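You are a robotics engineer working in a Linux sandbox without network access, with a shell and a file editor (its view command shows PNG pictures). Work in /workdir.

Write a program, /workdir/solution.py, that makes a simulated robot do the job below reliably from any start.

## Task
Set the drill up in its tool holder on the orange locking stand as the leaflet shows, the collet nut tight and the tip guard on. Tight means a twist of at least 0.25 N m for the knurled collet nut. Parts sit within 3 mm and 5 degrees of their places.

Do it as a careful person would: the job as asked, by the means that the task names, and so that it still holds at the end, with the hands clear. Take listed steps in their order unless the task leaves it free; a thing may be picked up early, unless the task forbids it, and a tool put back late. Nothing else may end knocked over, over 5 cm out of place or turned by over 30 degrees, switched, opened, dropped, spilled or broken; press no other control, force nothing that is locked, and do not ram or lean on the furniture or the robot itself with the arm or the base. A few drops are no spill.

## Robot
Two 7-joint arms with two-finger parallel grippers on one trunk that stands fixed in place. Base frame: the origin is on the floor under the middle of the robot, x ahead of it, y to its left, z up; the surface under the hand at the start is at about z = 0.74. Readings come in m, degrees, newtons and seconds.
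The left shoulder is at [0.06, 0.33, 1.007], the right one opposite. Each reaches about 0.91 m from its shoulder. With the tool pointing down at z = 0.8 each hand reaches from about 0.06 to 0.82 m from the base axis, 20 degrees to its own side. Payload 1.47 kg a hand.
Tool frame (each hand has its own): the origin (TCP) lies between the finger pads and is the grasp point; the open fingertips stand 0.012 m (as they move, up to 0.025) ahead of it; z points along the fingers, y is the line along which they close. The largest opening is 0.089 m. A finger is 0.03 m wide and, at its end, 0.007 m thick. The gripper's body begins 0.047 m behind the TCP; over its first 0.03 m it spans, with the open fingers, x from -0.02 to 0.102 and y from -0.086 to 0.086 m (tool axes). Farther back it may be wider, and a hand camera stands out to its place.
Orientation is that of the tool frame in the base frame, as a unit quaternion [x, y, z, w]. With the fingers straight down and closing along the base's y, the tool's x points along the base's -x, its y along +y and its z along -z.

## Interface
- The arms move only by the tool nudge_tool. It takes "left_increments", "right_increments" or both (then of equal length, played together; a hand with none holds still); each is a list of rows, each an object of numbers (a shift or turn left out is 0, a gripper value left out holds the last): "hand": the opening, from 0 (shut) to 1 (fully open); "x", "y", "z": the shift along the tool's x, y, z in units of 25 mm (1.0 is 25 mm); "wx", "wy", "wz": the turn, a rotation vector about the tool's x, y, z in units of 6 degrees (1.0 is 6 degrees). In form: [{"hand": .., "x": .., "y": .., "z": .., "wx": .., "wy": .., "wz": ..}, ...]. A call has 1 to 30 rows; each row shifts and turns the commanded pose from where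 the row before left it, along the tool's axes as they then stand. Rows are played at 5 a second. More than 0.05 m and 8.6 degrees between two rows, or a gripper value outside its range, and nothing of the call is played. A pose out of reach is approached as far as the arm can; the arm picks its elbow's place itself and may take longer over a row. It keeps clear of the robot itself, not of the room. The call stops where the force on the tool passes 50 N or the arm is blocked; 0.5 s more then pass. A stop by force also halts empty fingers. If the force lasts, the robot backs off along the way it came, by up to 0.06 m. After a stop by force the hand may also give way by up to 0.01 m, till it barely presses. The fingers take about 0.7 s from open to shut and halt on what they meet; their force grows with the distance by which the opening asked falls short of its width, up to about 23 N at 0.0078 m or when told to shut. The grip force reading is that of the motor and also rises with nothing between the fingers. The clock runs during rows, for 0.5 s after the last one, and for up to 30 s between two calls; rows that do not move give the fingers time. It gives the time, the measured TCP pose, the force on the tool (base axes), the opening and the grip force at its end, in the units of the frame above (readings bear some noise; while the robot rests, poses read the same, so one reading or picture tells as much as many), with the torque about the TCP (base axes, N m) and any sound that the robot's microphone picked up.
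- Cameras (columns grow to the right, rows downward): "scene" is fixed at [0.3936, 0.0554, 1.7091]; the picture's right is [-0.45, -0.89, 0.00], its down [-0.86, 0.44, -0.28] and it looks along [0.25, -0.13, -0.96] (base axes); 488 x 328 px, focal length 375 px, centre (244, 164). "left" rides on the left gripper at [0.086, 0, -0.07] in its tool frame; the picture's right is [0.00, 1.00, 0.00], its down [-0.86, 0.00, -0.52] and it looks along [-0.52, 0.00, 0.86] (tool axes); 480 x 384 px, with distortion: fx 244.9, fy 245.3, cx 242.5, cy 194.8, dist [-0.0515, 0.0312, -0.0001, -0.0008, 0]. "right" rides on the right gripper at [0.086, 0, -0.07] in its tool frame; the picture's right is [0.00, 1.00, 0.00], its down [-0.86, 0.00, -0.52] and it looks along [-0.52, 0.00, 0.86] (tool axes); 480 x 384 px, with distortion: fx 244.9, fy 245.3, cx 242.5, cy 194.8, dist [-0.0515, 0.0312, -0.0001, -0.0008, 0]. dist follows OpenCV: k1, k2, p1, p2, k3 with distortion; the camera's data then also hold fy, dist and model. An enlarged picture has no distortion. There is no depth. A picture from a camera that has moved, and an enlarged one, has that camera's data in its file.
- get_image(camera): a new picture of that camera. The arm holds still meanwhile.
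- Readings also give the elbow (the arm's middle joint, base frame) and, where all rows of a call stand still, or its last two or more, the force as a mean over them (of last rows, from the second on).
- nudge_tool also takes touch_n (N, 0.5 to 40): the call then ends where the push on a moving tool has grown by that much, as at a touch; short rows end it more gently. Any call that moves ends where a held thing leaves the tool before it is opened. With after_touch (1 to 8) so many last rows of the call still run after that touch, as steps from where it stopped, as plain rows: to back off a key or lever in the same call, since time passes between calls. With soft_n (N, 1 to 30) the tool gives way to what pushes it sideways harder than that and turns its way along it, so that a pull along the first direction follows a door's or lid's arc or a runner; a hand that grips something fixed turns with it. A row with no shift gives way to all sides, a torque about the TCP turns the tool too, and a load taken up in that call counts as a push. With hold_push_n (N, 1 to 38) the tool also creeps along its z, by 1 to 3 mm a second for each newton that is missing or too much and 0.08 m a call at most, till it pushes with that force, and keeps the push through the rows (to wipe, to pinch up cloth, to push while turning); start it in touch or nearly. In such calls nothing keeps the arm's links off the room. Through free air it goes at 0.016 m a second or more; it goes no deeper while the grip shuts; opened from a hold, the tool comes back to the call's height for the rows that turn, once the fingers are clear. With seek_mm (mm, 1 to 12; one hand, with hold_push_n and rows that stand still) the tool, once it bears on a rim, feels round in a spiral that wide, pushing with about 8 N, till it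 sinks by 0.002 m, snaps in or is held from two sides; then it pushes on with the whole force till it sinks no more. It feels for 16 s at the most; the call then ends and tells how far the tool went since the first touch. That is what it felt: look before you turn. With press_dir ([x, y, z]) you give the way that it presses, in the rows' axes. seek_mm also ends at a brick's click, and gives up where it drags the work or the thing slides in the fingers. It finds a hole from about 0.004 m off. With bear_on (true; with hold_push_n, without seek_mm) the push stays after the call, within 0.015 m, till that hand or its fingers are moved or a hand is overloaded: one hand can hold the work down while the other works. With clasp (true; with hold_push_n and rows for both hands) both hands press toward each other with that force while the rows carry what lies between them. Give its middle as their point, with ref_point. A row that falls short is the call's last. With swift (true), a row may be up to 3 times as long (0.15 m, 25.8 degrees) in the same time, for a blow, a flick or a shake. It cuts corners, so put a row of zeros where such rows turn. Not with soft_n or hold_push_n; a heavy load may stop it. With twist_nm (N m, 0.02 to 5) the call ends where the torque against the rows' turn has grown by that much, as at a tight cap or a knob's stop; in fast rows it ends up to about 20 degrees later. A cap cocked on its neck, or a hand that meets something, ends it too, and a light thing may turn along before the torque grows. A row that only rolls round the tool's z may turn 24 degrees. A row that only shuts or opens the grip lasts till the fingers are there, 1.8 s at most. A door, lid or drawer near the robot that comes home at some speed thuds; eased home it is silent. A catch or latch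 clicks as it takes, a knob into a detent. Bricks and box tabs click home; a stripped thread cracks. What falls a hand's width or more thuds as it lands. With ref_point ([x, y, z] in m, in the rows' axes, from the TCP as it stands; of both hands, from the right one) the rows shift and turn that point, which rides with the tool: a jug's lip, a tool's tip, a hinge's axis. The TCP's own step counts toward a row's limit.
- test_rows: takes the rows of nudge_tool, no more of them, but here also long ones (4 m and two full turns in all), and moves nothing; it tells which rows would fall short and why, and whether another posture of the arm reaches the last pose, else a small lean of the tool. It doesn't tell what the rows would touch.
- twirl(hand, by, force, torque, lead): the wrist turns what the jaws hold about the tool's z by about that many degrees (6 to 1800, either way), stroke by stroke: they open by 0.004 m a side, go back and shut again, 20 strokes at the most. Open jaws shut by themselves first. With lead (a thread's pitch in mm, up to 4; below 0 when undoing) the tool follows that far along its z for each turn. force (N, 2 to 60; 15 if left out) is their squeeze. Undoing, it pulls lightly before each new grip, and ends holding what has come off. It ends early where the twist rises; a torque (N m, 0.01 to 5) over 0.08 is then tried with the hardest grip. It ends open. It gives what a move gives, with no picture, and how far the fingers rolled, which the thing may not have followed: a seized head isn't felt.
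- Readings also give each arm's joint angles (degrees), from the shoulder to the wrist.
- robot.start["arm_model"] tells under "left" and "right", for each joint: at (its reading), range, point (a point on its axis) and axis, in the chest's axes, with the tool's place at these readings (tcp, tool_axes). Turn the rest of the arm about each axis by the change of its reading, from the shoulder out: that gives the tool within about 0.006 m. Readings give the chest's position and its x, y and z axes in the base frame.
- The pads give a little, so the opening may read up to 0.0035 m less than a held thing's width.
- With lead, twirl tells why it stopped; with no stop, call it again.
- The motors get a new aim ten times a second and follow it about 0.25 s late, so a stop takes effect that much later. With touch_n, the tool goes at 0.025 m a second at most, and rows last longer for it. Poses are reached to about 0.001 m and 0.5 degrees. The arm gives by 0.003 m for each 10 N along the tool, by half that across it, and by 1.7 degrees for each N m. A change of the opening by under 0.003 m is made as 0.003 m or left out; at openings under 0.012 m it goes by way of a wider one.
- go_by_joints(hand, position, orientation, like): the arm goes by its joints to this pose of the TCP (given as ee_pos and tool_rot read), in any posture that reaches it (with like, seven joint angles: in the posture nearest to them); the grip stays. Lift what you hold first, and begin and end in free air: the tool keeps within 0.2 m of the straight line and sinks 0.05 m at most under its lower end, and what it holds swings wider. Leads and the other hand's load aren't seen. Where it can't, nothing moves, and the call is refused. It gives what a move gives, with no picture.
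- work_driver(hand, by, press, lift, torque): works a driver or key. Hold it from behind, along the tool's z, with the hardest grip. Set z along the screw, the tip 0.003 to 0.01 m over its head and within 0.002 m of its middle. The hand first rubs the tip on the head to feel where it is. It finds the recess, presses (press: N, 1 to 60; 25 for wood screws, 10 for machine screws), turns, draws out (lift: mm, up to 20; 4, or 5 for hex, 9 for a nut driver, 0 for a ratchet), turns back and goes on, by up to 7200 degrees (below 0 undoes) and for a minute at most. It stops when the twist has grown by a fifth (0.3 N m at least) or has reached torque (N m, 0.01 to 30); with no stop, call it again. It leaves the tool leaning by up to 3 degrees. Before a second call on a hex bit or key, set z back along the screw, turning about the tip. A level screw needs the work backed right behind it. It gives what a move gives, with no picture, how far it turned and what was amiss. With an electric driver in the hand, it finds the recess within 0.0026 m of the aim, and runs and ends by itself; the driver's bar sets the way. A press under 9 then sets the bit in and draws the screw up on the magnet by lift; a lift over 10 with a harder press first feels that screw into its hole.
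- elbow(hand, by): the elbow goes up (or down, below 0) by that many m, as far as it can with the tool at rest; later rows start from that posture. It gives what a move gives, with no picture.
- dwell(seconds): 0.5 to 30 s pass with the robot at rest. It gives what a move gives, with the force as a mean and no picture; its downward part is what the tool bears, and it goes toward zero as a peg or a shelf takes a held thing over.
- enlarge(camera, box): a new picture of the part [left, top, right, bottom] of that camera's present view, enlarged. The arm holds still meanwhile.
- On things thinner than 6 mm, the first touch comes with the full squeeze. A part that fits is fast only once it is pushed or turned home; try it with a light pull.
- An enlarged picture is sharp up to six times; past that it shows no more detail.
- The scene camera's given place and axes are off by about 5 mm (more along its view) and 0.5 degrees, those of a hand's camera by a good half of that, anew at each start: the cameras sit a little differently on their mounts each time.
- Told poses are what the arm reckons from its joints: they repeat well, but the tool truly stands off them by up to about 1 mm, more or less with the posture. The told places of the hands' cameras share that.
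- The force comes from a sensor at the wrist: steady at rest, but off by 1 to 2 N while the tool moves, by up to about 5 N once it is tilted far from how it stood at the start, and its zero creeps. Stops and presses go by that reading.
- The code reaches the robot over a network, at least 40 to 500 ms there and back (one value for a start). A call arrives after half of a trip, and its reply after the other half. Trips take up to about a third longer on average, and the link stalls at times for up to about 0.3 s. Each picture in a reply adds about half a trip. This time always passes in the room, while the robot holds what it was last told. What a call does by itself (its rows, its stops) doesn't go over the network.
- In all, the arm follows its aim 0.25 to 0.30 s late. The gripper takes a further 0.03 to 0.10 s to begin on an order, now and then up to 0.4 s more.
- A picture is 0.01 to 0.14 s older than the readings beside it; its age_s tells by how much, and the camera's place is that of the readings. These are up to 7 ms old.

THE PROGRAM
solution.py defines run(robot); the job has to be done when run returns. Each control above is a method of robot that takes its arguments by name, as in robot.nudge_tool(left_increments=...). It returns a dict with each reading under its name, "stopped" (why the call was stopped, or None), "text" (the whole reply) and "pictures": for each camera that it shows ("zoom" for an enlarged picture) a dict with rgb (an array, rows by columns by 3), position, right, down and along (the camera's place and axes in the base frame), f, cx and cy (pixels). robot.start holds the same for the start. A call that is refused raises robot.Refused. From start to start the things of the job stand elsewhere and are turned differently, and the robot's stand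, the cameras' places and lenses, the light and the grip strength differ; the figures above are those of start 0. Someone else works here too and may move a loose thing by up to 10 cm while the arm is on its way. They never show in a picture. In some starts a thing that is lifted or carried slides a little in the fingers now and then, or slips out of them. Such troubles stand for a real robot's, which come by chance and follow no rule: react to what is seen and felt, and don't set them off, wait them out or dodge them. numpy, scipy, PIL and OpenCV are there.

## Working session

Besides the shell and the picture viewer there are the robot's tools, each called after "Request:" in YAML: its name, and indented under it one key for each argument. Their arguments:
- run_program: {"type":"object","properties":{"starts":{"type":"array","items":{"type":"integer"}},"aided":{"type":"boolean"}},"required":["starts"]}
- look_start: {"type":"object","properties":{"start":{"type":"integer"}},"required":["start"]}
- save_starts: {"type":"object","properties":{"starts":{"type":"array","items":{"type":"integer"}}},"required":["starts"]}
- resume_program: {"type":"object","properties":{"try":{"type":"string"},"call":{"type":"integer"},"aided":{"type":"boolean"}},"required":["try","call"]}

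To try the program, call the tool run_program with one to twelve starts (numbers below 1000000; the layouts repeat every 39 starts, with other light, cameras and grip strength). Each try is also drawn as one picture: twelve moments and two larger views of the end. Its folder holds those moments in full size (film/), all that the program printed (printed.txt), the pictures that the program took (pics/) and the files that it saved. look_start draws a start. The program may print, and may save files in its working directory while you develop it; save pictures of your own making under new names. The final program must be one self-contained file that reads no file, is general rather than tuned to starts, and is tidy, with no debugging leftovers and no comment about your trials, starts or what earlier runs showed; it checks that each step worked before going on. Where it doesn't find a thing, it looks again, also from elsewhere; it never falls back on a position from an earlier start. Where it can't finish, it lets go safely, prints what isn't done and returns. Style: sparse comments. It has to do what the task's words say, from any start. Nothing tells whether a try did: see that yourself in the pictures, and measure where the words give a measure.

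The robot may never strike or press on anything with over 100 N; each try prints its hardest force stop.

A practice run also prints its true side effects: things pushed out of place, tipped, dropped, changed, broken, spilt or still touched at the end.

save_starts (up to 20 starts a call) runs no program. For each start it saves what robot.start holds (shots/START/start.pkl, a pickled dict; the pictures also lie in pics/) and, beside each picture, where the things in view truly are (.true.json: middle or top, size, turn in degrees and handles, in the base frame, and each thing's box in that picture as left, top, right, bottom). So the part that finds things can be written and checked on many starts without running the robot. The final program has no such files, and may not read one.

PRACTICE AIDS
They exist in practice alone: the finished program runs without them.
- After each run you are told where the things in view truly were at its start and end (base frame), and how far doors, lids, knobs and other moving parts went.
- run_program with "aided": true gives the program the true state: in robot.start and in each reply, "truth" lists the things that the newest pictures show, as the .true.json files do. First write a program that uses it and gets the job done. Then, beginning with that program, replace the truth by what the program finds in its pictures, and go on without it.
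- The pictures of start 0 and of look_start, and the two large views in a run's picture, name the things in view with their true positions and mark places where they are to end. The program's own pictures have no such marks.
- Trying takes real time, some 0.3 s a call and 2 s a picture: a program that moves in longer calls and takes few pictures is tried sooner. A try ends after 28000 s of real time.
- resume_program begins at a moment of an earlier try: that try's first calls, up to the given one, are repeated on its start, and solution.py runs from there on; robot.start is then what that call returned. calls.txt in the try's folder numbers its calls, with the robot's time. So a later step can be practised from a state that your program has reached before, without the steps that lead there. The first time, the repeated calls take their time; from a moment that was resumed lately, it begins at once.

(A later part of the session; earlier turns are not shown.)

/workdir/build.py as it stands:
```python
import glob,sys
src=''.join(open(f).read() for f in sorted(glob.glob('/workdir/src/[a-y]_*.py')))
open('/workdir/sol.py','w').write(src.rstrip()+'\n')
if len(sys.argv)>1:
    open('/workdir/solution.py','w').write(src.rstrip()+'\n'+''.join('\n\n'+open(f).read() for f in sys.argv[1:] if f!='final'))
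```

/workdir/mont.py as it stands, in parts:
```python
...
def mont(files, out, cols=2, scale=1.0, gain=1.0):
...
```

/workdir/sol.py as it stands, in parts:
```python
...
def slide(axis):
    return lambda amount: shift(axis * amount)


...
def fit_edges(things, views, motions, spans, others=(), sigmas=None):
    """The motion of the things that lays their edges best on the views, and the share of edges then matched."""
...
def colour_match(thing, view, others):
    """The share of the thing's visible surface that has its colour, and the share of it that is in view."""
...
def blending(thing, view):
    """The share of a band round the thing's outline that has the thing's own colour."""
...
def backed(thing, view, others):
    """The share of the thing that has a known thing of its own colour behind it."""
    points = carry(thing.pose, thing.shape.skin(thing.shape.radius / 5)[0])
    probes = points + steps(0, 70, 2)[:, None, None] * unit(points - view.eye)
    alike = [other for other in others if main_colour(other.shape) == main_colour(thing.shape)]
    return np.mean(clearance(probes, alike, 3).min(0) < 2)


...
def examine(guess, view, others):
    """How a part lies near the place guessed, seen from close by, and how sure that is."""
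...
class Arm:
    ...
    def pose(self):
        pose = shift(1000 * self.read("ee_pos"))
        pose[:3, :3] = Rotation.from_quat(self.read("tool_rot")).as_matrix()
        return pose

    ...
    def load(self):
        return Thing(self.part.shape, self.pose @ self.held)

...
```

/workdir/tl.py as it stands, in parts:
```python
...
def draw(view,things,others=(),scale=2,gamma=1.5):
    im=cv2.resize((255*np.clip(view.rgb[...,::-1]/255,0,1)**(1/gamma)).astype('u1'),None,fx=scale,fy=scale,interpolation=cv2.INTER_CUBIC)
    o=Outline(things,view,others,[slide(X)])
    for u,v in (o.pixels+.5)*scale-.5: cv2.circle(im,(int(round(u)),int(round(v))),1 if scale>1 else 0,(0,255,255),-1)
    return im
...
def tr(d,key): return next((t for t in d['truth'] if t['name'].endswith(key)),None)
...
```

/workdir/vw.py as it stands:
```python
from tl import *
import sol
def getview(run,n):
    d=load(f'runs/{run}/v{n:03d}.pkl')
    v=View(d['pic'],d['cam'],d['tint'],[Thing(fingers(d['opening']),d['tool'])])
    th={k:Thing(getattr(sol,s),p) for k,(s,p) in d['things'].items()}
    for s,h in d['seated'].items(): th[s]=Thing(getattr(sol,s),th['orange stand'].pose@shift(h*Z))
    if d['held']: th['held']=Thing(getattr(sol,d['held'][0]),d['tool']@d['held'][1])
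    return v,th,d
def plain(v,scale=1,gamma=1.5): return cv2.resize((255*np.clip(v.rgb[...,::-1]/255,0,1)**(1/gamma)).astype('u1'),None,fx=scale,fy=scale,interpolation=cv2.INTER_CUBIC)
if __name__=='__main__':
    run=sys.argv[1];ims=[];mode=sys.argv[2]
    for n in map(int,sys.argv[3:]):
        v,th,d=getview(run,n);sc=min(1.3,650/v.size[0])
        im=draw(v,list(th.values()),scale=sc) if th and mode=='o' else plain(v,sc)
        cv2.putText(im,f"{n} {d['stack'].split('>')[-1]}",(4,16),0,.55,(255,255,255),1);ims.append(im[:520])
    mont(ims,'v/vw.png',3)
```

```bash
cd /workdir; cat t_dr.py tl.py vw2.py fake.py sm.sh; ls runs; ls runs/024*
```

```text
from fake import *
part=PARTS[3]
def show(tag,th,q,T): print(tag,th and ((th.middle-np.array(T['centre'])*1e3).round(1),th.pose[:3,2].round(2)),'true tilt',T['tilt'],'yaw',T['yaw'],'q %.2f'%q,flush=True)
for run,ns in (('020_start156',range(32,40)),('020_start170',range(42,50)),('020_start158',range(44,48)),('020_start172',(47,))):
    for n in ns:
        j,v,d=fakejob(run,n);T=tr(d,'bit')
        if not T or not v.holds(v.project(np.array(T['centre'])*1e3)): continue
        t=time.time();r=surest(search(DRILL,a,b,v,j.others('drill')) for a,b in rests(DRILL));show(f'{run} {n} {time.time()-t:.0f}s',*r,T)
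for run,n in (('020_start170',50),('020_start170',59),('020_start170',68),('020_start170',77),('020_start158',97)):
    j,v,d=fakejob(run,n);T=tr(d,'bit');t=time.time()
    r=examine(j.things['drill'],v,j.others('drill'));show(f'EX {run} {n} {time.time()-t:.0f}s',*r,T)
from sol import *
import sys,json,glob,pickle,time
from mont import mont
np.set_printoptions(precision=2,suppress=True,linewidth=170)
def load(f): return pickle.load(open(f,'rb'))
CP=np.array([86.2,0,-69.8])
def tip(w): return -30+np.sqrt(55**2-(w/2-9)**2)
def tool(s,h):
    T=shift(np.array(s[h+'_ee_pos'])*1e3);T[:3,:3]=Rotation.from_quat(s[h+'_tool_rot']).as_matrix();return T
def pads_(w,a=14.65,L=37.5,r=3):
    t=tip(w);ph=np.radians(np.arange(0,91,30))
    q=np.c_[a-r+r*np.cos(ph),L/2-r+r*np.sin(ph)]
    o=np.vstack([q,q[::-1]*[-1,1],-q,q[::-1]*[1,-1],q[:1]])
    return Shape(marks=[[(x,s*w/2,t-L/2+z) for x,z in o] for s in(-1,1)])
def fingers_(w):
    t=tip(w)
    return Shape(boxes=mirrored(((-15.5,w/2,t-39),(15.5,w/2+7,t),DARK),((-8.5,w/2,t-46),(8.5,w/2+13.5,t-9),DARK),((-15,w/2,t-60),(15,w/2+17,t-40),DARK)))
def mkview(p,h,tint,cp=CP,blockers=()):
    T=tool(p['state'],h);C=shift(carry(T,cp));C[:3,:3]=Rotation.from_matrix(np.c_[p['right'],p['down'],p['along']]).as_matrix()
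    return View(p,C,tint,blockers)
def draw(view,things,others=(),scale=2,gamma=1.5):
    im=cv2.resize((255*np.clip(view.rgb[...,::-1]/255,0,1)**(1/gamma)).astype('u1'),None,fx=scale,fy=scale,interpolation=cv2.INTER_CUBIC)
    o=Outline(things,view,others,[slide(X)])
    for u,v in (o.pixels+.5)*scale-.5: cv2.circle(im,(int(round(u)),int(round(v))),1 if scale>1 else 0,(0,255,255),-1)
    return im
SH={'holder':HOLDER,'ring':RING,'collet':COLLET,'bit':DRILL,'guard':GUARD,'nut':NUT}
def truth(n):
    t=json.load(open(glob.glob(f'shots/{n}/pics/*scene*.true.json')[0]));out={}
    for x in t['things']:
        k=x['name'].split()[-1];c=np.array(x['centre'])*1e3
        if k=='holder': out[k]=Thing(HOLDER,shift([c[0],c[1],761.5])@turn(Z,x['yaw'])@turn(Y,90)@turn(Z,90)@shift([0,0,8.5]))
        elif k in SH: out[k]=Thing(SH[k],shift([c[0],c[1],744 if k=='bit' else 740]))
    d=out['bit'].pose[:3,3]*[1,1,0]+[0,0,740]
    out['rack']=Thing(RACK,shift(d));out['stand']=Thing(STAND,shift(d+[-60,175,0]));out['blue']=Thing(OTHER_STAND,shift(d+[-60,345,0]))
    return out
def calview(n,h):
    p=mosaic([load(f'runs/010_start{n}/sv_{h}_{i}{j}.pkl') for j in range(3) for i in range(2)])
    T=tool(p['state'],h);t=table_tint(p['rgb'])
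    M,q=fit_edges([Thing(pads_(88.8),T)],[mkview(p,h,t)],[slide(T[:3,i]) for i in range(3)],[9,9,9])
    return mkview(p,h,t,CP-(inverse(T)@M@T)[:3,3],[Thing(fingers_(88.8),T)])
NS=(0,1,2,3,4,5,6,7,9,10,11,12)
def tr(d,key): return next((t for t in d['truth'] if t['name'].endswith(key)),None)
def plot(xs,curves,title,lo=-25,hi=25,size=(310,230)):
    im=np.full(size[::-1]+(3,),255,'u1');f=lambda x,y:np.c_[(np.array(x)-xs[0])/(xs[-1]-xs[0])*size[0],(hi-np.array(y))/(hi-lo)*size[1]].astype(np.int32)
    cv2.polylines(im,[f([xs[0],xs[-1]],[0,0]),f([0,0],[lo,hi])],False,(190,190,190))
    for c,col in zip(curves,((255,0,0),(0,0,255),(0,0,0))): cv2.polylines(im,[f(xs,c)],False,col)
    cv2.putText(im,title,(4,16),0,.5,(0,0,0));cv2.rectangle(im,(0,0),size,(0,0,0));return im
from vw import *
ims=[];mode=sys.argv[1];run=sys.argv[2]
for a in sys.argv[3:]:
    s,n=a.split(':');v,th,d=getview(f'{run}_start{s}',int(n));sc=min(1.3,650/v.size[0])
    im=draw(v,list(th.values()),scale=sc) if th and mode=='o' else plain(v,sc)
    cv2.putText(im,f"{a} {d['stack'].split('>')[-1]}",(4,16),0,.55,(255,255,255),1);ims.append(im[:520])
mont(ims,'v/vw.png',3)
from vw import *
import sol
START=load('shots/0/start.pkl')
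class FR:
    start=START
    class Refused(Exception): pass
def fakejob(run,n):
    v,th,d=getview(run,n);j=Job(FR());j.things={k:t for k,t in th.items() if k not in d['seated'] and k not in('held','leaflet')}
    j.seated={p:d['seated'][k] for k in d['seated'] for p in PARTS if p.shape is getattr(sol,k)}
    j.leaflet=find_leaflet([getview(run,i)[0] for i in (2,4)])
    return j,v,d
#!/bin/bash
# sm.sh 018 : summary of a batch
for r in runs/$1_*; do echo == $r $(grep -o 'rss [0-9]* cpu [0-9]*' $r/log.txt | tail -1) surveys $(grep -c 'VIEW.*survey' $r/log.txt) "|" $(grep HEIGHT_OF $r/log.txt | awk '{printf "%.1f ", $4}'); grep -E "TROUBLE|REFUSED|PLAN none|DROP|LOWER False" $r/log.txt | cut -c1-170; done
001_start0
003_start0
004_start0
005_start0
006_start8
007_start8
008_start8
009_start8
010_start0
010_start1
010_start10
010_start11
010_start12
010_start2
010_start3
010_start4
010_start5
010_start6
010_start7
010_start9
011_start8
012_start0
012_start1
012_start10
012_start11
012_start12
012_start2
012_start3
012_start4
012_start5
012_start6
012_start7
012_start9
013_start1
014_start0
014_start1
014_start10
014_start13
014_start14
014_start15
014_start16
014_start17
014_start18
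014_start19
014_start2
014_start8
015_start16
016_start16
017_start39
017_start40
017_start41
017_start47
017_start49
017_start52
017_start53
017_start54
017_start55
017_start56
017_start57
017_start58
018_start79
018_start81
018_start82
018_start83
018_start84
018_start85
018_start87
018_start88
018_start91
018_start93
018_start94
018_start95
019_start117
019_start118
019_start119
019_start121
019_start125
019_start128
019_start129
019_start130
019_start131
019_start132
019_start135
019_start136
020_start156
020_start158
020_start159
020_start161
020_start163
020_start165
020_start167
020_start169
020_start170
020_start172
020_start174
020_start175
021_start195
021_start196
021_start197
021_start199
021_start201
021_start203
021_start205
021_start207
021_start209
021_start211
021_start213
021_start214
022_start205
023_start205
024_start234
024_start235
024_start236
024_start237
024_start239
024_start241
024_start243
024_start245
024_start247
024_start249
024_start251
024_start253
runs/024_start234:
calls.txt
film
film.png
log.txt
pics
printed.txt
solution.py
v001.pkl
v002.pkl
v003.pkl
v004.pkl
v005.pkl
v006.pkl
v007.pkl
v008.pkl
v009.pkl
v010.pkl
v011.pkl
v012.pkl
v013.pkl
v014.pkl
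v015.pkl
v016.pkl
v017.pkl
v018.pkl
v019.pkl
v020.pkl
v021.pkl
v022.pkl
v023.pkl
v024.pkl
v025.pkl
v026.pkl
v027.pkl
v028.pkl
v029.pkl
v030.pkl
v031.pkl
v032.pkl
v033.pkl
v034.pkl
v035.pkl
v036.pkl
v037.pkl
v038.pkl
v039.pkl
v040.pkl
v041.pkl
v042.pkl
v043.pkl
v044.pkl
v045.pkl
v046.pkl
v047.pkl
v048.pkl
v049.pkl
v050.pkl
v051.pkl
v052.pkl
v053.pkl
v054.pkl
v055.pkl
v056.pkl
v057.pkl
v058.pkl
v059.pkl
v060.pkl
v061.pkl
v062.pkl
v063.pkl
v064.pkl
v065.pkl
v066.pkl
v067.pkl
v068.pkl
v069.pkl
v070.pkl
v071.pkl
v072.pkl
v073.pkl
v074.pkl
v075.pkl
v076.pkl
v077.pkl
v078.pkl
v079.pkl
v080.pkl
v081.pkl
v082.pkl
v083.pkl
v084.pkl
v085.pkl
v086.pkl
v087.pkl
v088.pkl
v089.pkl
v090.pkl
v091.pkl
v092.pkl
v093.pkl
v094.pkl
v095.pkl
v096.pkl
v097.pkl
v098.pkl
v099.pkl
v100.pkl
v101.pkl
v102.pkl
v103.pkl
v104.pkl
v105.pkl
v106.pkl
v107.pkl
v108.pkl
v109.pkl
v110.pkl
v111.pkl
v112.pkl
v113.pkl
v114.pkl
v115.pkl
v116.pkl
v117.pkl
v118.pkl
v119.pkl
v120.pkl
v121.pkl
v122.pkl
v123.pkl
v124.pkl
v125.pkl
v126.pkl
v127.pkl
v128.pkl
v129.pkl
v130.pkl
v131.pkl
v132.pkl
v133.pkl
v134.pkl
v135.pkl
v136.pkl
v137.pkl
v138.pkl
v139.pkl
v140.pkl
v141.pkl
v142.pkl
v143.pkl
v144.pkl
v145.pkl
v146.pkl
v147.pkl
v148.pkl
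v149.pkl
v150.pkl
v151.pkl
v152.pkl
v153.pkl
v154.pkl
v155.pkl
v156.pkl
v157.pkl
v158.pkl
v159.pkl
v160.pkl
v161.pkl
v162.pkl
v163.pkl
v164.pkl
v165.pkl
v166.pkl
v167.pkl
v168.pkl
v169.pkl
v170.pkl
v171.pkl
v172.pkl
v173.pkl
v174.pkl
v175.pkl
v176.pkl
v177.pkl
v178.pkl
v179.pkl
v180.pkl
v181.pkl
v182.pkl
v183.pkl
v184.pkl
v185.pkl
v186.pkl
v187.pkl
v188.pkl
v189.pkl
v190.pkl
v191.pkl
v192.pkl
v193.pkl
v194.pkl
v195.pkl
v196.pkl
v197.pkl
v198.pkl
v199.pkl
v200.pkl
v201.pkl
v202.pkl
v203.pkl
v204.pkl
v205.pkl
v206.pkl
v207.pkl
v208.pkl
v209.pkl
v210.pkl
v211.pkl
v212.pkl
v213.pkl
v214.pkl
v215.pkl
v216.pkl
v217.pkl
v218.pkl
v219.pkl
v220.pkl
v221.pkl
v222.pkl
v223.pkl
v224.pkl
v225.pkl
v226.pkl
v227.pkl
v228.pkl
v229.pkl
v230.pkl
v231.pkl
v232.pkl
v233.pkl
v234.pkl
v235.pkl
v236.pkl
v237.pkl
v238.pkl
v239.pkl
v240.pkl
v241.pkl
v242.pkl
v243.pkl
v244.pkl
v245.pkl
v246.pkl
v247.pkl
v248.pkl
v249.pkl
v250.pkl
v251.pkl
v252.pkl
v253.pkl
v254.pkl
v255.pkl
v256.pkl
v257.pkl
v258.pkl
v259.pkl
v260.pkl
v261.pkl
v262.pkl
v263.pkl
v264.pkl
v265.pkl
v266.pkl
v267.pkl

runs/024_start235:
calls.txt
film
film.png
log.txt
pics
printed.txt
solution.py
v001.pkl
v002.pkl
v003.pkl
v004.pkl
v005.pkl
v006.pkl
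v007.pkl
v008.pkl
v009.pkl
v010.pkl
v011.pkl
v012.pkl
v013.pkl
v014.pkl
v015.pkl
v016.pkl
v017.pkl
v018.pkl
v019.pkl
v020.pkl
v021.pkl
v022.pkl
v023.pkl
v024.pkl
v025.pkl
v026.pkl
v027.pkl
v028.pkl
v029.pkl
v030.pkl
v031.pkl
v032.pkl
v033.pkl
v034.pkl
v035.pkl
v036.pkl
v037.pkl
v038.pkl
v039.pkl
v040.pkl
v041.pkl
v042.pkl
v043.pkl
v044.pkl
v045.pkl
v046.pkl
v047.pkl
v048.pkl
v049.pkl
v050.pkl
v051.pkl
v052.pkl
v053.pkl
v054.pkl

runs/024_start236:
calls.txt
film
film.png
log.txt
pics
printed.txt
solution.py
v001.pkl
v002.pkl
v003.pkl
v004.pkl
v005.pkl
v006.pkl
v007.pkl
v008.pkl
v009.pkl
v010.pkl
v011.pkl
v012.pkl
v013.pkl
v014.pkl
v015.pkl
v016.pkl
v017.pkl
v018.pkl
v019.pkl
v020.pkl
v021.pkl
v022.pkl
v023.pkl
v024.pkl
v025.pkl
v026.pkl
v027.pkl
v028.pkl
v029.pkl
v030.pkl
v031.pkl
v032.pkl
v033.pkl
v034.pkl
v035.pkl
v036.pkl
v037.pkl
v038.pkl
v039.pkl
v040.pkl
v041.pkl
v042.pkl
v043.pkl
v044.pkl
v045.pkl
v046.pkl
v047.pkl
v048.pkl
v049.pkl
v050.pkl
v051.pkl
v052.pkl
v053.pkl
v054.pkl
v055.pkl
v056.pkl
v057.pkl
v058.pkl
v059.pkl
v060.pkl
v061.pkl
v062.pkl
v063.pkl
v064.pkl
v065.pkl
v066.pkl
v067.pkl
v068.pkl
v069.pkl
v070.pkl
v071.pkl
v072.pkl
v073.pkl
v074.pkl
v075.pkl
v076.pkl
v077.pkl
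v078.pkl
v079.pkl
v080.pkl
v081.pkl
v082.pkl
v083.pkl
v084.pkl
v085.pkl
v086.pkl
v087.pkl
v088.pkl
v089.pkl
v090.pkl
v091.pkl
v092.pkl
v093.pkl
v094.pkl
v095.pkl
v096.pkl
v097.pkl
v098.pkl
v099.pkl
v100.pkl
v101.pkl
v102.pkl
v103.pkl
v104.pkl
v105.pkl
v106.pkl
v107.pkl
v108.pkl
v109.pkl
v110.pkl

runs/024_start237:
calls.txt
film
film.png
log.txt
pics
printed.txt
solution.py
v001.pkl
v002.pkl
v003.pkl
v004.pkl
v005.pkl
v006.pkl
v007.pkl
v008.pkl
v009.pkl
v010.pkl
v011.pkl
v012.pkl
v013.pkl
v014.pkl
v015.pkl
v016.pkl
v017.pkl
v018.pkl
v019.pkl
v020.pkl
v021.pkl
v022.pkl
v023.pkl
v024.pkl
v025.pkl
v026.pkl
v027.pkl
v028.pkl
v029.pkl
v030.pkl
v031.pkl
v032.pkl
v033.pkl
v034.pkl
v035.pkl
v036.pkl
v037.pkl
v038.pkl
v039.pkl
v040.pkl
v041.pkl
v042.pkl
v043.pkl
v044.pkl

runs/024_start239:
calls.txt
film
film.png
log.txt
pics
printed.txt
solution.py
v001.pkl
v002.pkl
v003.pkl
v004.pkl
v005.pkl
v006.pkl
v007.pkl
v008.pkl
v009.pkl
v010.pkl
v011.pkl
v012.pkl

runs/024_start241:
calls.txt
film
film.png
log.txt
pics
printed.txt
solution.py
v001.pkl
v002.pkl
v003.pkl
v004.pkl
v005.pkl
v006.pkl
v007.pkl
v008.pkl
v009.pkl
v010.pkl
v011.pkl
v012.pkl
v013.pkl
v014.pkl
v015.pkl
v016.pkl
v017.pkl
v018.pkl
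v019.pkl
v020.pkl
v021.pkl
v022.pkl
v023.pkl
v024.pkl
v025.pkl
v026.pkl
v027.pkl
v028.pkl

runs/024_start243:
calls.txt
film
film.png
log.txt
pics
printed.txt
solution.py
v001.pkl
v002.pkl
v003.pkl
v004.pkl
v005.pkl
v006.pkl
v007.pkl
v008.pkl
v009.pkl
v010.pkl
v011.pkl
v012.pkl
v013.pkl
v014.pkl
v015.pkl
v016.pkl
v017.pkl
v018.pkl
v019.pkl
v020.pkl
v021.pkl
v022.pkl
v023.pkl
v024.pkl
v025.pkl
v026.pkl
v027.pkl
v028.pkl
v029.pkl
v030.pkl
v031.pkl
v032.pkl
v033.pkl
v034.pkl
v035.pkl
v036.pkl
v037.pkl
v038.pkl
v039.pkl

runs/024_start245:
calls.txt
film
film.png
log.txt
pics
printed.txt
solution.py
v001.pkl
v002.pkl
v003.pkl
v004.pkl
v005.pkl
v006.pkl
v007.pkl
v008.pkl
v009.pkl
v010.pkl
v011.pkl
v012.pkl
v013.pkl
v014.pkl
v015.pkl
v016.pkl
v017.pkl
v018.pkl
v019.pkl
v020.pkl
v021.pkl
v022.pkl
v023.pkl
v024.pkl
v025.pkl
v026.pkl
v027.pkl
v028.pkl
v029.pkl
v030.pkl
v031.pkl
v032.pkl
v033.pkl

runs/024_start247:
calls.txt
film
film.png
log.txt
pics
printed.txt
solution.py
v001.pkl
v002.pkl
v003.pkl
v004.pkl
v005.pkl
v006.pkl
v007.pkl
v008.pkl
v009.pkl
v010.pkl
v011.pkl
v012.pkl
v013.pkl
v014.pkl
v015.pkl
v016.pkl
v017.pkl
v018.pkl
v019.pkl
v020.pkl
v021.pkl
v022.pkl
v023.pkl
v024.pkl
v025.pkl
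v026.pkl
v027.pkl
v028.pkl
v029.pkl
v030.pkl
v031.pkl
v032.pkl
v033.pkl
v034.pkl
v035.pkl
v036.pkl
v037.pkl
v038.pkl
v039.pkl
v040.pkl
v041.pkl
v042.pkl
v043.pkl
v044.pkl
v045.pkl
v046.pkl
v047.pkl
v048.pkl
v049.pkl
v050.pkl
v051.pkl
v052.pkl

runs/024_start249:
calls.txt
film
film.png
log.txt
pics
printed.txt
solution.py
v001.pkl
v002.pkl
v003.pkl
v004.pkl
v005.pkl
v006.pkl
v007.pkl
v008.pkl
v009.pkl
v010.pkl
v011.pkl
v012.pkl
v013.pkl
v014.pkl
v015.pkl
v016.pkl
v017.pkl
v018.pkl
v019.pkl
v020.pkl
v021.pkl
v022.pkl
v023.pkl
v024.pkl
v025.pkl
v026.pkl
v027.pkl
v028.pkl
v029.pkl
v030.pkl
v031.pkl
v032.pkl
v033.pkl
v034.pkl
v035.pkl
v036.pkl
v037.pkl
v038.pkl
v039.pkl
v040.pkl
v041.pkl
v042.pkl
v043.pkl
v044.pkl
v045.pkl

runs/024_start251:
calls.txt
film
film.png
log.txt
pics
printed.txt
solution.py
v001.pkl
v002.pkl
v003.pkl
v004.pkl
v005.pkl
v006.pkl
v007.pkl
v008.pkl
v009.pkl
v010.pkl
v011.pkl
v012.pkl
v013.pkl
v014.pkl
v015.pkl
v016.pkl
v017.pkl
v018.pkl
v019.pkl
v020.pkl
v021.pkl
v022.pkl
v023.pkl
v024.pkl
v025.pkl
v026.pkl
v027.pkl
v028.pkl
v029.pkl
v030.pkl
v031.pkl
v032.pkl

runs/024_start253:
calls.txt
film
film.png
log.txt
pics
printed.txt
solution.py
v001.pkl
v002.pkl
v003.pkl
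v004.pkl
v005.pkl
v006.pkl
v007.pkl
v008.pkl
v009.pkl
v010.pkl
v011.pkl
v012.pkl
v013.pkl
v014.pkl
v015.pkl
v016.pkl
v017.pkl
v018.pkl
v019.pkl
v020.pkl
v021.pkl
v022.pkl
v023.pkl
v024.pkl
v025.pkl
v026.pkl
v027.pkl
v028.pkl
v029.pkl
v030.pkl
v031.pkl
v032.pkl
v033.pkl
v034.pkl
v035.pkl
v036.pkl
v037.pkl
v038.pkl
v039.pkl
v040.pkl
v041.pkl
v042.pkl
v043.pkl
v044.pkl
v045.pkl
v046.pkl
v047.pkl
v048.pkl
v049.pkl
v050.pkl
v051.pkl
v052.pkl
v053.pkl
v054.pkl
v055.pkl
v056.pkl
v057.pkl
v058.pkl
v059.pkl
v060.pkl
v061.pkl
v062.pkl
v063.pkl
v064.pkl
v065.pkl
v066.pkl
v067.pkl
v068.pkl
v069.pkl
v070.pkl
v071.pkl
v072.pkl
v073.pkl
v074.pkl
v075.pkl
v076.pkl
v077.pkl
v078.pkl
```

```bash
cd /workdir; cat vw.py; grep -h "EXAMINE" runs/024_*/log.txt | grep DRILL | awk 'NR%3==0' | cut -c1-190 | head -50; python3 - <<'E'
import pickle
d=pickle.load(open('runs/024_start253/v009.pkl','rb'))
print([t for t in d['truth'] if t['name'].endswith('bit')], d['seated'])
E
```

```text
from tl import *
import sol
def getview(run,n):
    d=load(f'runs/{run}/v{n:03d}.pkl')
    v=View(d['pic'],d['cam'],d['tint'],[Thing(fingers(d['opening']),d['tool'])])
    th={k:Thing(getattr(sol,s),p) for k,(s,p) in d['things'].items()}
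    for s,h in d['seated'].items(): th[s]=Thing(getattr(sol,s),th['orange stand'].pose@shift(h*Z))
    if d['held']: th['held']=Thing(getattr(sol,d['held'][0]),d['tool']@d['held'][1])
    return v,th,d
def plain(v,scale=1,gamma=1.5): return cv2.resize((255*np.clip(v.rgb[...,::-1]/255,0,1)**(1/gamma)).astype('u1'),None,fx=scale,fy=scale,interpolation=cv2.INTER_CUBIC)
if __name__=='__main__':
    run=sys.argv[1];ims=[];mode=sys.argv[2]
    for n in map(int,sys.argv[3:]):
        v,th,d=getview(run,n);sc=min(1.3,650/v.size[0])
        im=draw(v,list(th.values()),scale=sc) if th and mode=='o' else plain(v,sc)
        cv2.putText(im,f"{n} {d['stack'].split('>')[-1]}",(4,16),0,.55,(255,255,255),1);ims.append(im[:520])
    mont(ims,'v/vw.png',3)
[71 t124] EXAMINE 9 DRILL [629.1  56.4 745.9] ax [  0 100   0] TRUTH err [ 0.1 -0.6 -0.1] tilt 90 est 90.0 d [-0.8 -0.3  0. ] 1deg q0.45 2s
[203 t312] EXAMINE 24 DRILL [629.6  92.3 745.9] ax [ -5 100   0] TRUTH err [ 0.6 -0.7 -0.1] tilt 90 est 90.0 d [ -3.4 -49.2   0. ] 171deg q0.47 2s
[284 t416] EXAMINE 35 DRILL [630.3  94.9 745.9] ax [ -7 100   0] TRUTH err [ 1.3  1.9 -0.1] tilt 90 est 90.0 d [0.8 2.5 0. ] 1deg q0.24 5s
[433 t607] EXAMINE 54 DRILL [630.3  94.7 745.9] ax [ -7 100   0] TRUTH err [ 1.3  1.7 -0.1] tilt 90 est 90.0 d [0.7 2.3 0. ] 1deg q0.24 2s
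[580 t812] EXAMINE 73 DRILL [629.6  92.  745.9] ax [ -5 100   0] TRUTH err [ 0.6 -1.  -0.1] tilt 90 est 90.0 d [ -0.2 -50.5   0. ] 176deg q0.45 1s
[612 t899] EXAMINE 76 DRILL [598.9  75.6 745.9] ax [ -4 100   0] TRUTH err [ 0.9  0.6 -0.1] tilt 90 est 90.0 d [ 1.1 -0.5  0. ] 2deg q0.35 2s
[786 t1118] EXAMINE 97 DRILL [624.3  76.  757. ] ax [ 11  94 -31] TRUTH err [-3.7  1.  11. ] tilt 90 est 108.1 d [-3.9  0.5 11.1] 19deg q0.24 1s
[1003 t1400] EXAMINE 124 DRILL [628.3  75.1 745.9] ax [  2 100   0] TRUTH err [ 0.3  0.1 -0.1] tilt 90 est 90.0 d [ -1.2 -48.4   0. ] 179deg q0.42 1s
[1219 t1681] EXAMINE 151 DRILL [861.3 -98.5 759.9] ax [   6 -100    0] TRUTH err [ 233.3 -173.5   13.9] tilt 90 est 90.0 d [-4.  -5.4  0. ] 180deg q0.22 1s
[1369 t1891] EXAMINE 170 DRILL [622.5  81.7 758. ] ax [ 15  93 -34] TRUTH err [-5.5  6.7 12. ] tilt 90 est 109.9 d [-7.9  6.4 12.1] 23deg q0.21 2s
[1648 t2280] EXAMINE 205 DRILL [630.4  94.8 759.1] ax [-7 94 35] TRUTH err [ 2.4 19.8 13.1] tilt 90 est 69.7 d [ 1.   1.6 13.2] 21deg q0.15 2s
[1862 t2579] EXAMINE 232 DRILL [868.6 -86.7 746.4] ax [ -6 100  -2] TRUTH err [ 240.6 -161.7    0.4] tilt 90 est 90.9 d [ 0.  -9.8 -6.5] 1deg q0.02 1s
[2079 t2872] EXAMINE 259 DRILL [629.6 122.1 755.2] ax [  4 -96 -27] TRUTH err [ 1.6 47.1  9.2] tilt 90 est 105.6 d [-0.2 -1.2  9.3] 16deg q0.00 2s
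[71 t155] EXAMINE 9 DRILL [801.4 178.9 745.9] ax [22 98  0] TRUTH err [ 3.4 -0.1 -0.1] tilt 90 est 90.0 d [1.  3.3 0. ] 2deg q0.50 2s
[143 t295] EXAMINE 16 DRILL [708.2 198.2 745.9] ax [-12  99   0] TRUTH err [-0.8  0.2 -0.1] tilt 90 est 90.0 d [-1.8  3.3  0. ] 1deg q0.45 3s
[204 t428] EXAMINE 21 DRILL [847.1 199.6 745.9] ax [-32 -95   0] TRUTH err [ 1.1 -1.4 -0.1] tilt 90 est 90.0 d [-0.8  1.8  0. ] 2deg q0.51 2s
[300 t624] EXAMINE 30 DRILL [823.9 118.2 745.9] ax [-30 -95   0] TRUTH err [ 0.9 -2.8 -0.1] tilt 90 est 90.0 d [-1.   0.8  0. ] 1deg q0.50 2s
[341 t707] EXAMINE 35 DRILL [817.   97.3 752.9] ax [-30 -95   0] TRUTH err [3.  7.3 6.9] tilt 90 est 90.0 d [-11.1 -22.1   7. ] 175deg q0.39 2s
[353 t739] EXAMINE 38 DRILL [812.2  89.1 745.9] ax [-29 -96   0] TRUTH err [-1.8 -0.9 -0.1] tilt 90 est 90.0 d [-5.6 -3.8 -8.4] 14deg q0.53 1s
[367 t769] EXAMINE 41 DRILL [824.9 129.  745.9] ax [28 96  0] TRUTH err [10.9 39.  -0.1] tilt 90 est 90.0 d [11.8 40.3  0. ] 180deg q0.63 4s
[382 t805] EXAMINE 44 DRILL [827.6 124.1 749.4] ax [ 26  96 -11] TRUTH err [13.6 34.1  3.4] tilt 90 est 96.1 d [14.4 35.5  3.5] 179deg q0.39 3s
[395 t835] EXAMINE 47 DRILL [814.4  89.1 756. ] ax [-31 -91  27] TRUTH err [ 0.4 -0.9 10. ] tilt 90 est 74.6 d [-10.5 -40.1  10.1] 178deg q0.54 1s
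[411 t876] EXAMINE 50 DRILL [824.8 128.8 745.9] ax [28 96  0] TRUTH err [10.8 38.8 -0.1] tilt 90 est 90.0 d [13.8 42.9  0. ] 180deg q0.65 1s
[426 t910] EXAMINE 53 DRILL [824.5 129.4 745.9] ax [28 96  0] TRUTH err [10.5 39.4 -0.1] tilt 90 est 90.0 d [11.1 40.7  0. ] 180deg q0.63 1s
[39 t82] EXAMINE 6 DRILL [ 692.8 -185.   745.9] ax [-13 -99   0] TRUTH err [ 0.8  2.  -0.1] tilt 90 est 90.0 d [-1.4  0.7  0. ] 0deg q0.62 1s
[115 t192] EXAMINE 13 DRILL [398.3  22.8 745.9] ax [76 65  0] TRUTH err [-2.7  2.8 -0.1] tilt 90 est 90.0 d [-1.7  2.8  0. ] 0deg q0.33 9s
[255 t384] EXAMINE 28 DRILL [525.2 -57.8 745.9] ax [10 99  0] TRUTH err [ 0.2 -0.8 -0.1] tilt 90 est 90.0 d [ 2.3 -2.6  0. ] 1deg q0.53 2s
[337 t493] EXAMINE 39 DRILL [524.4 -58.2 746.8] ax [13 99 -2] TRUTH err [-0.6 -1.2  0.8] tilt 90 est 91.3 d [-1.  -0.   0.9] 2deg q0.36 2s
[500 t735] EXAMINE 58 DRILL [527.  -66.8 745.9] ax [  5 100   0] TRUTH err [-0.  -0.8 -0.1] tilt 90 est 90.0 d [ 2.5 -2.8  0. ] 0deg q0.61 1s
[590 t872] EXAMINE 69 DRILL [771.3 -74.4 752.9] ax [  -5 -100    0] TRUTH err [243.3 -18.4   6.9] tilt 90 est 90.0 d [ 4.1 -1.3  0. ] 180deg q0.23 1s
[853 t1192] EXAMINE 100 DRILL [530.4 -92.4 745.9] ax [ -4 100   0] TRUTH err [ 1.4  0.6 -0.1] tilt 90 est 90.0 d [ 2.5 -1.8  0. ] 0deg q0.31 1s
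[44 t86] EXAMINE 6 DRILL [712.3  37.6 745.9] ax [  1 100   0] TRUTH err [-0.7 -0.4 -0.1] tilt 90 est 90.0 d [0.1 0.6 0. ] 1deg q0.59 1s
[140 t222] EXAMINE 15 DRILL [688.5  68.2 745.9] ax [18 98  0] TRUTH err [ 0.5 -0.8 -0.1] tilt 90 est 90.0 d [0.6 2.  0. ] 0deg q0.59 2s
[191 t305] EXAMINE 20 DRILL [ 347.6 -129.4  748.3] ax [ 78 -63   6] TRUTH err [11.6 -3.4  2.3] tilt 90 est 86.3 d [ 1.   5.5 -2.7] 4deg q0.14 5s
[276 t417] EXAMINE 29 DRILL [ 719.3 -151.1  745.9] ax [  0 100   0] TRUTH err [ 1.3 -1.1 -0.1] tilt 90 est 90.0 d [1.  0.1 0. ] 0deg q0.47 2s
[40 t90] EXAMINE 6 DRILL [789.6 136.4 745.9] ax [15 99  0] TRUTH err [-1.4  0.4 -0.1] tilt 90 est 90.0 d [-0.  -0.1  0. ] 0deg q0.50 2s
[40 t85] EXAMINE 7 DRILL [640.2 -74.8 786.5] ax [  0   0 100] TRUTH err [0.2 0.2 0.5] tilt 0 est 0.0 d [-0.2  1.3  0. ] 0deg q0.58 0s
[121 t208] EXAMINE 14 DRILL [689.3 122.5 745.9] ax [  6 100   0] TRUTH err [-0.7  0.5 -0.1] tilt 90 est 90.0 d [-0.8  0.4  0. ] 0deg q0.39 2s
[178 t305] EXAMINE 19 DRILL [635.   82.7 745.9] ax [  -8 -100    0] TRUTH err [ 0.  -0.3 -0.1] tilt 90 est 90.0 d [ 0.1 -0.4  0. ] 0deg q0.57 4s
[256 t433] EXAMINE 26 DRILL [ 402.1 -220.3  745.9] ax [ 16 -99   0] TRUTH err [ 1.1 -0.3 -0.1] tilt 90 est 90.0 d [ 2.1 -0.3  0. ] 1deg q0.48 2s
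[88 t154] EXAMINE 11 DRILL [ 577.2 -100.8  745.9] ax [  5 100   0] TRUTH err [ 0.2  0.2 -0.1] tilt 90 est 90.0 d [-0.4  1.2  0. ] 0deg q0.44 3s
[182 t313] EXAMINE 20 DRILL [403.3 138.8 745.9] ax [13 99  0] TRUTH err [ 1.3  0.8 -0.1] tilt 90 est 90.0 d [ 3.3 -1.2  0. ] 2deg q0.43 3s
[257 t436] EXAMINE 27 DRILL [ 578.2 -125.   745.9] ax [   0 -100    0] TRUTH err [ 1.2 -0.  -0.1] tilt 90 est 90.0 d [4.8 1.7 0. ] 4deg q0.46 3s
[25 t55] EXAMINE 5 DRILL [ 640.4 -224.6  786.5] ax [  0   0 100] TRUTH err [0.4 0.4 0.5] tilt 0 est 0.0 d [1.4 3.9 0. ] 0deg q0.61 0s
[104 t164] EXAMINE 12 DRILL [648.9   8.9 745.9] ax [ 29 -96   0] TRUTH err [ 0.9  0.9 -0.1] tilt 90 est 90.0 d [0.4 5.  0. ] 0deg q0.46 3s
[145 t241] EXAMINE 15 DRILL [634.7  83.  745.9] ax [-28  96   0] TRUTH err [-0.3 -0.  -0.1] tilt 90 est 90.0 d [-0.2 -1.   0. ] 0deg q0.48 3s
[25 t54] EXAMINE 5 DRILL [ 641.9 -225.4  786.5] ax [  0   0 100] TRUTH err [ 1.9 -0.4  0.5] tilt 0 est 0.0 d [ 2.  -1.9  0. ] 0deg q0.58 0s
[79 t132] EXAMINE 10 DRILL [617.1 147.8 745.9] ax [  7 100   0] TRUTH err [ 1.1 -0.2 -0.1] tilt 90 est 90.0 d [ 0.1 -0.1  0. ] 1deg q0.65 5s
[164 t255] EXAMINE 19 DRILL [686.5 178.  750.1] ax [-47  87  11] TRUTH err [10.5  9.   4.1] tilt 90 est 83.7 d [9.  8.  4.2] 18deg q0.06 5s
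[324 t447] EXAMINE 38 DRILL [ 400.2 -259.6  745.9] ax [100   2   0] TRUTH err [ 0.2  0.4 -0.1] tilt 90 est 90.0 d [ 0.9 -6.5 -0. ] 1deg q0.34 3s
[{'name': 'drill bit', 'centre': [0.796, -0.044, 0.746], 'size': [0.012, 0.012, 0.085], 'yaw': 2.0, 'tilt': 90, 'foot_top_z': [0.737, 0.754]}] {'HOLDER': 78, 'RING': 98, 'COLLET': 104}
```

```bash
cd /workdir; export OMP_NUM_THREADS=1 OPENBLAS_NUM_THREADS=1; python3 build.py; python3 vw2.py p 024 235:41 235:47 234:35 234:97 236:13 237:20
```

```text
(no output)
```

View /workdir/v/vw.png

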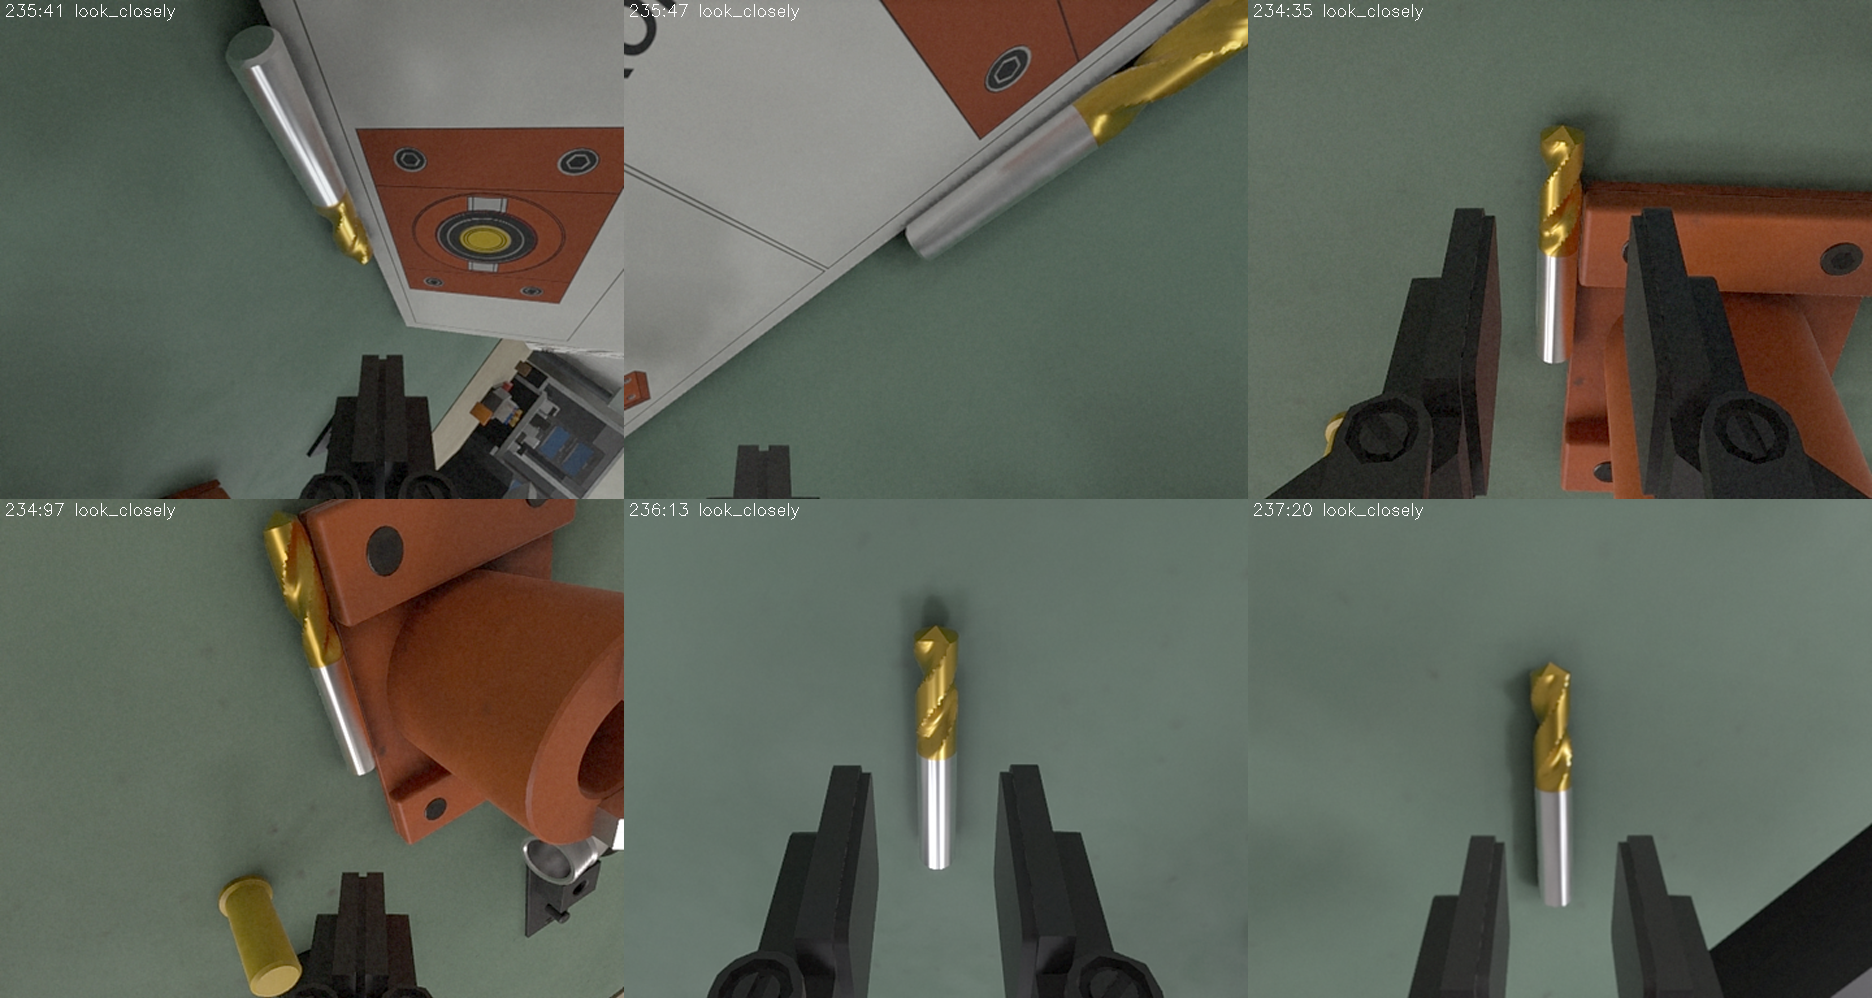

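```bash
cd /workdir; export OMP_NUM_THREADS=1 OPENBLAS_NUM_THREADS=1; cat > t_exo.py <<'E'
from vw import *
ims=[]
for a in sys.argv[2:]:
    s,n=a.split(':');v,th,d=getview(f'{sys.argv[1]}_start{s}',int(n));T=tr(d,'bit')
    others=[t for k,t in th.items() if k!='drill']
    r,q=examine(th['drill'],v,others)
    e=fit_edges([r],[v],[slide(X)],[0],others,[1e-3])[1]
    print(a,'guess',th['drill'].middle,'est',r.middle,r.pose[:3,2],'true',T['centre'],T['yaw'],'q %.2f'%q,'edges %.2f'%e,'col',np.round(colour_match(r,v,others),2),'blend %.2f backed %.2f'%(blending(r,v),backed(r,v,others)), 'dist %.0f'%np.linalg.norm(v.eye-r.middle), v.size)
    im=draw(v,[r],others,scale=min(1.3,650/v.size[0]));ims.append(im[:520])
mont(ims,'v/vw.png',3)
E
python3 t_exo.py 024 235:41 235:47 234:35 234:97 236:13 237:20
```

```text
235:41 guess [813.17  88.63 745.93] est [824.95 128.96 745.93] [0.28 0.96 0.  ] true [0.814, 0.09, 0.746] 163.0 q 0.63 edges 0.67 col [0.78 0.54] blend 0.04 backed 0.00 dist 96 [480 384]
235:47 guess [824.92 129.22 745.93] est [814.43  89.14 755.98] [-0.31 -0.91  0.27] true [0.814, 0.09, 0.746] 163.0 q 0.54 edges 0.55 col [0.9  0.78] blend 0.00 backed 0.00 dist 136 [480 384]
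234:35 guess [629.49  92.45 745.93] est [630.32  94.92 745.93] [-0.07  1.    0.  ] true [0.629, 0.093, 0.746] 1.0 q 0.25 edges 0.36 col [0.63 0.99] blend 0.00 backed 0.00 dist 203 [480 384]
234:97 guess [628.15  75.58 745.93] est [623.47  77.69 759.36] [ 0.13  0.91 -0.38] true [0.628, 0.075, 0.746] -180.0 q 0.24 edges 0.35 col [0.62 1.  ] blend 0.00 backed 0.00 dist 134 [480 384]
236:13 guess [400.    20.   745.93] est [398.26  22.84 745.93] [0.76 0.65 0.  ] true [0.401, 0.02, 0.746] -50.0 q 0.33 edges 0.43 col [0.65 1.  ] blend 0.04 backed 0.00 dist 189 [480 384]
237:20 guess [ 346.61 -134.88  750.98] est [ 347.65 -129.37  748.31] [ 0.78 -0.63  0.06] true [0.336, -0.126, 0.746] -130.0 q 0.14 edges 0.36 col [0.47 1.  ] blend 0.04 backed 0.00 dist 174 [480 384]
```

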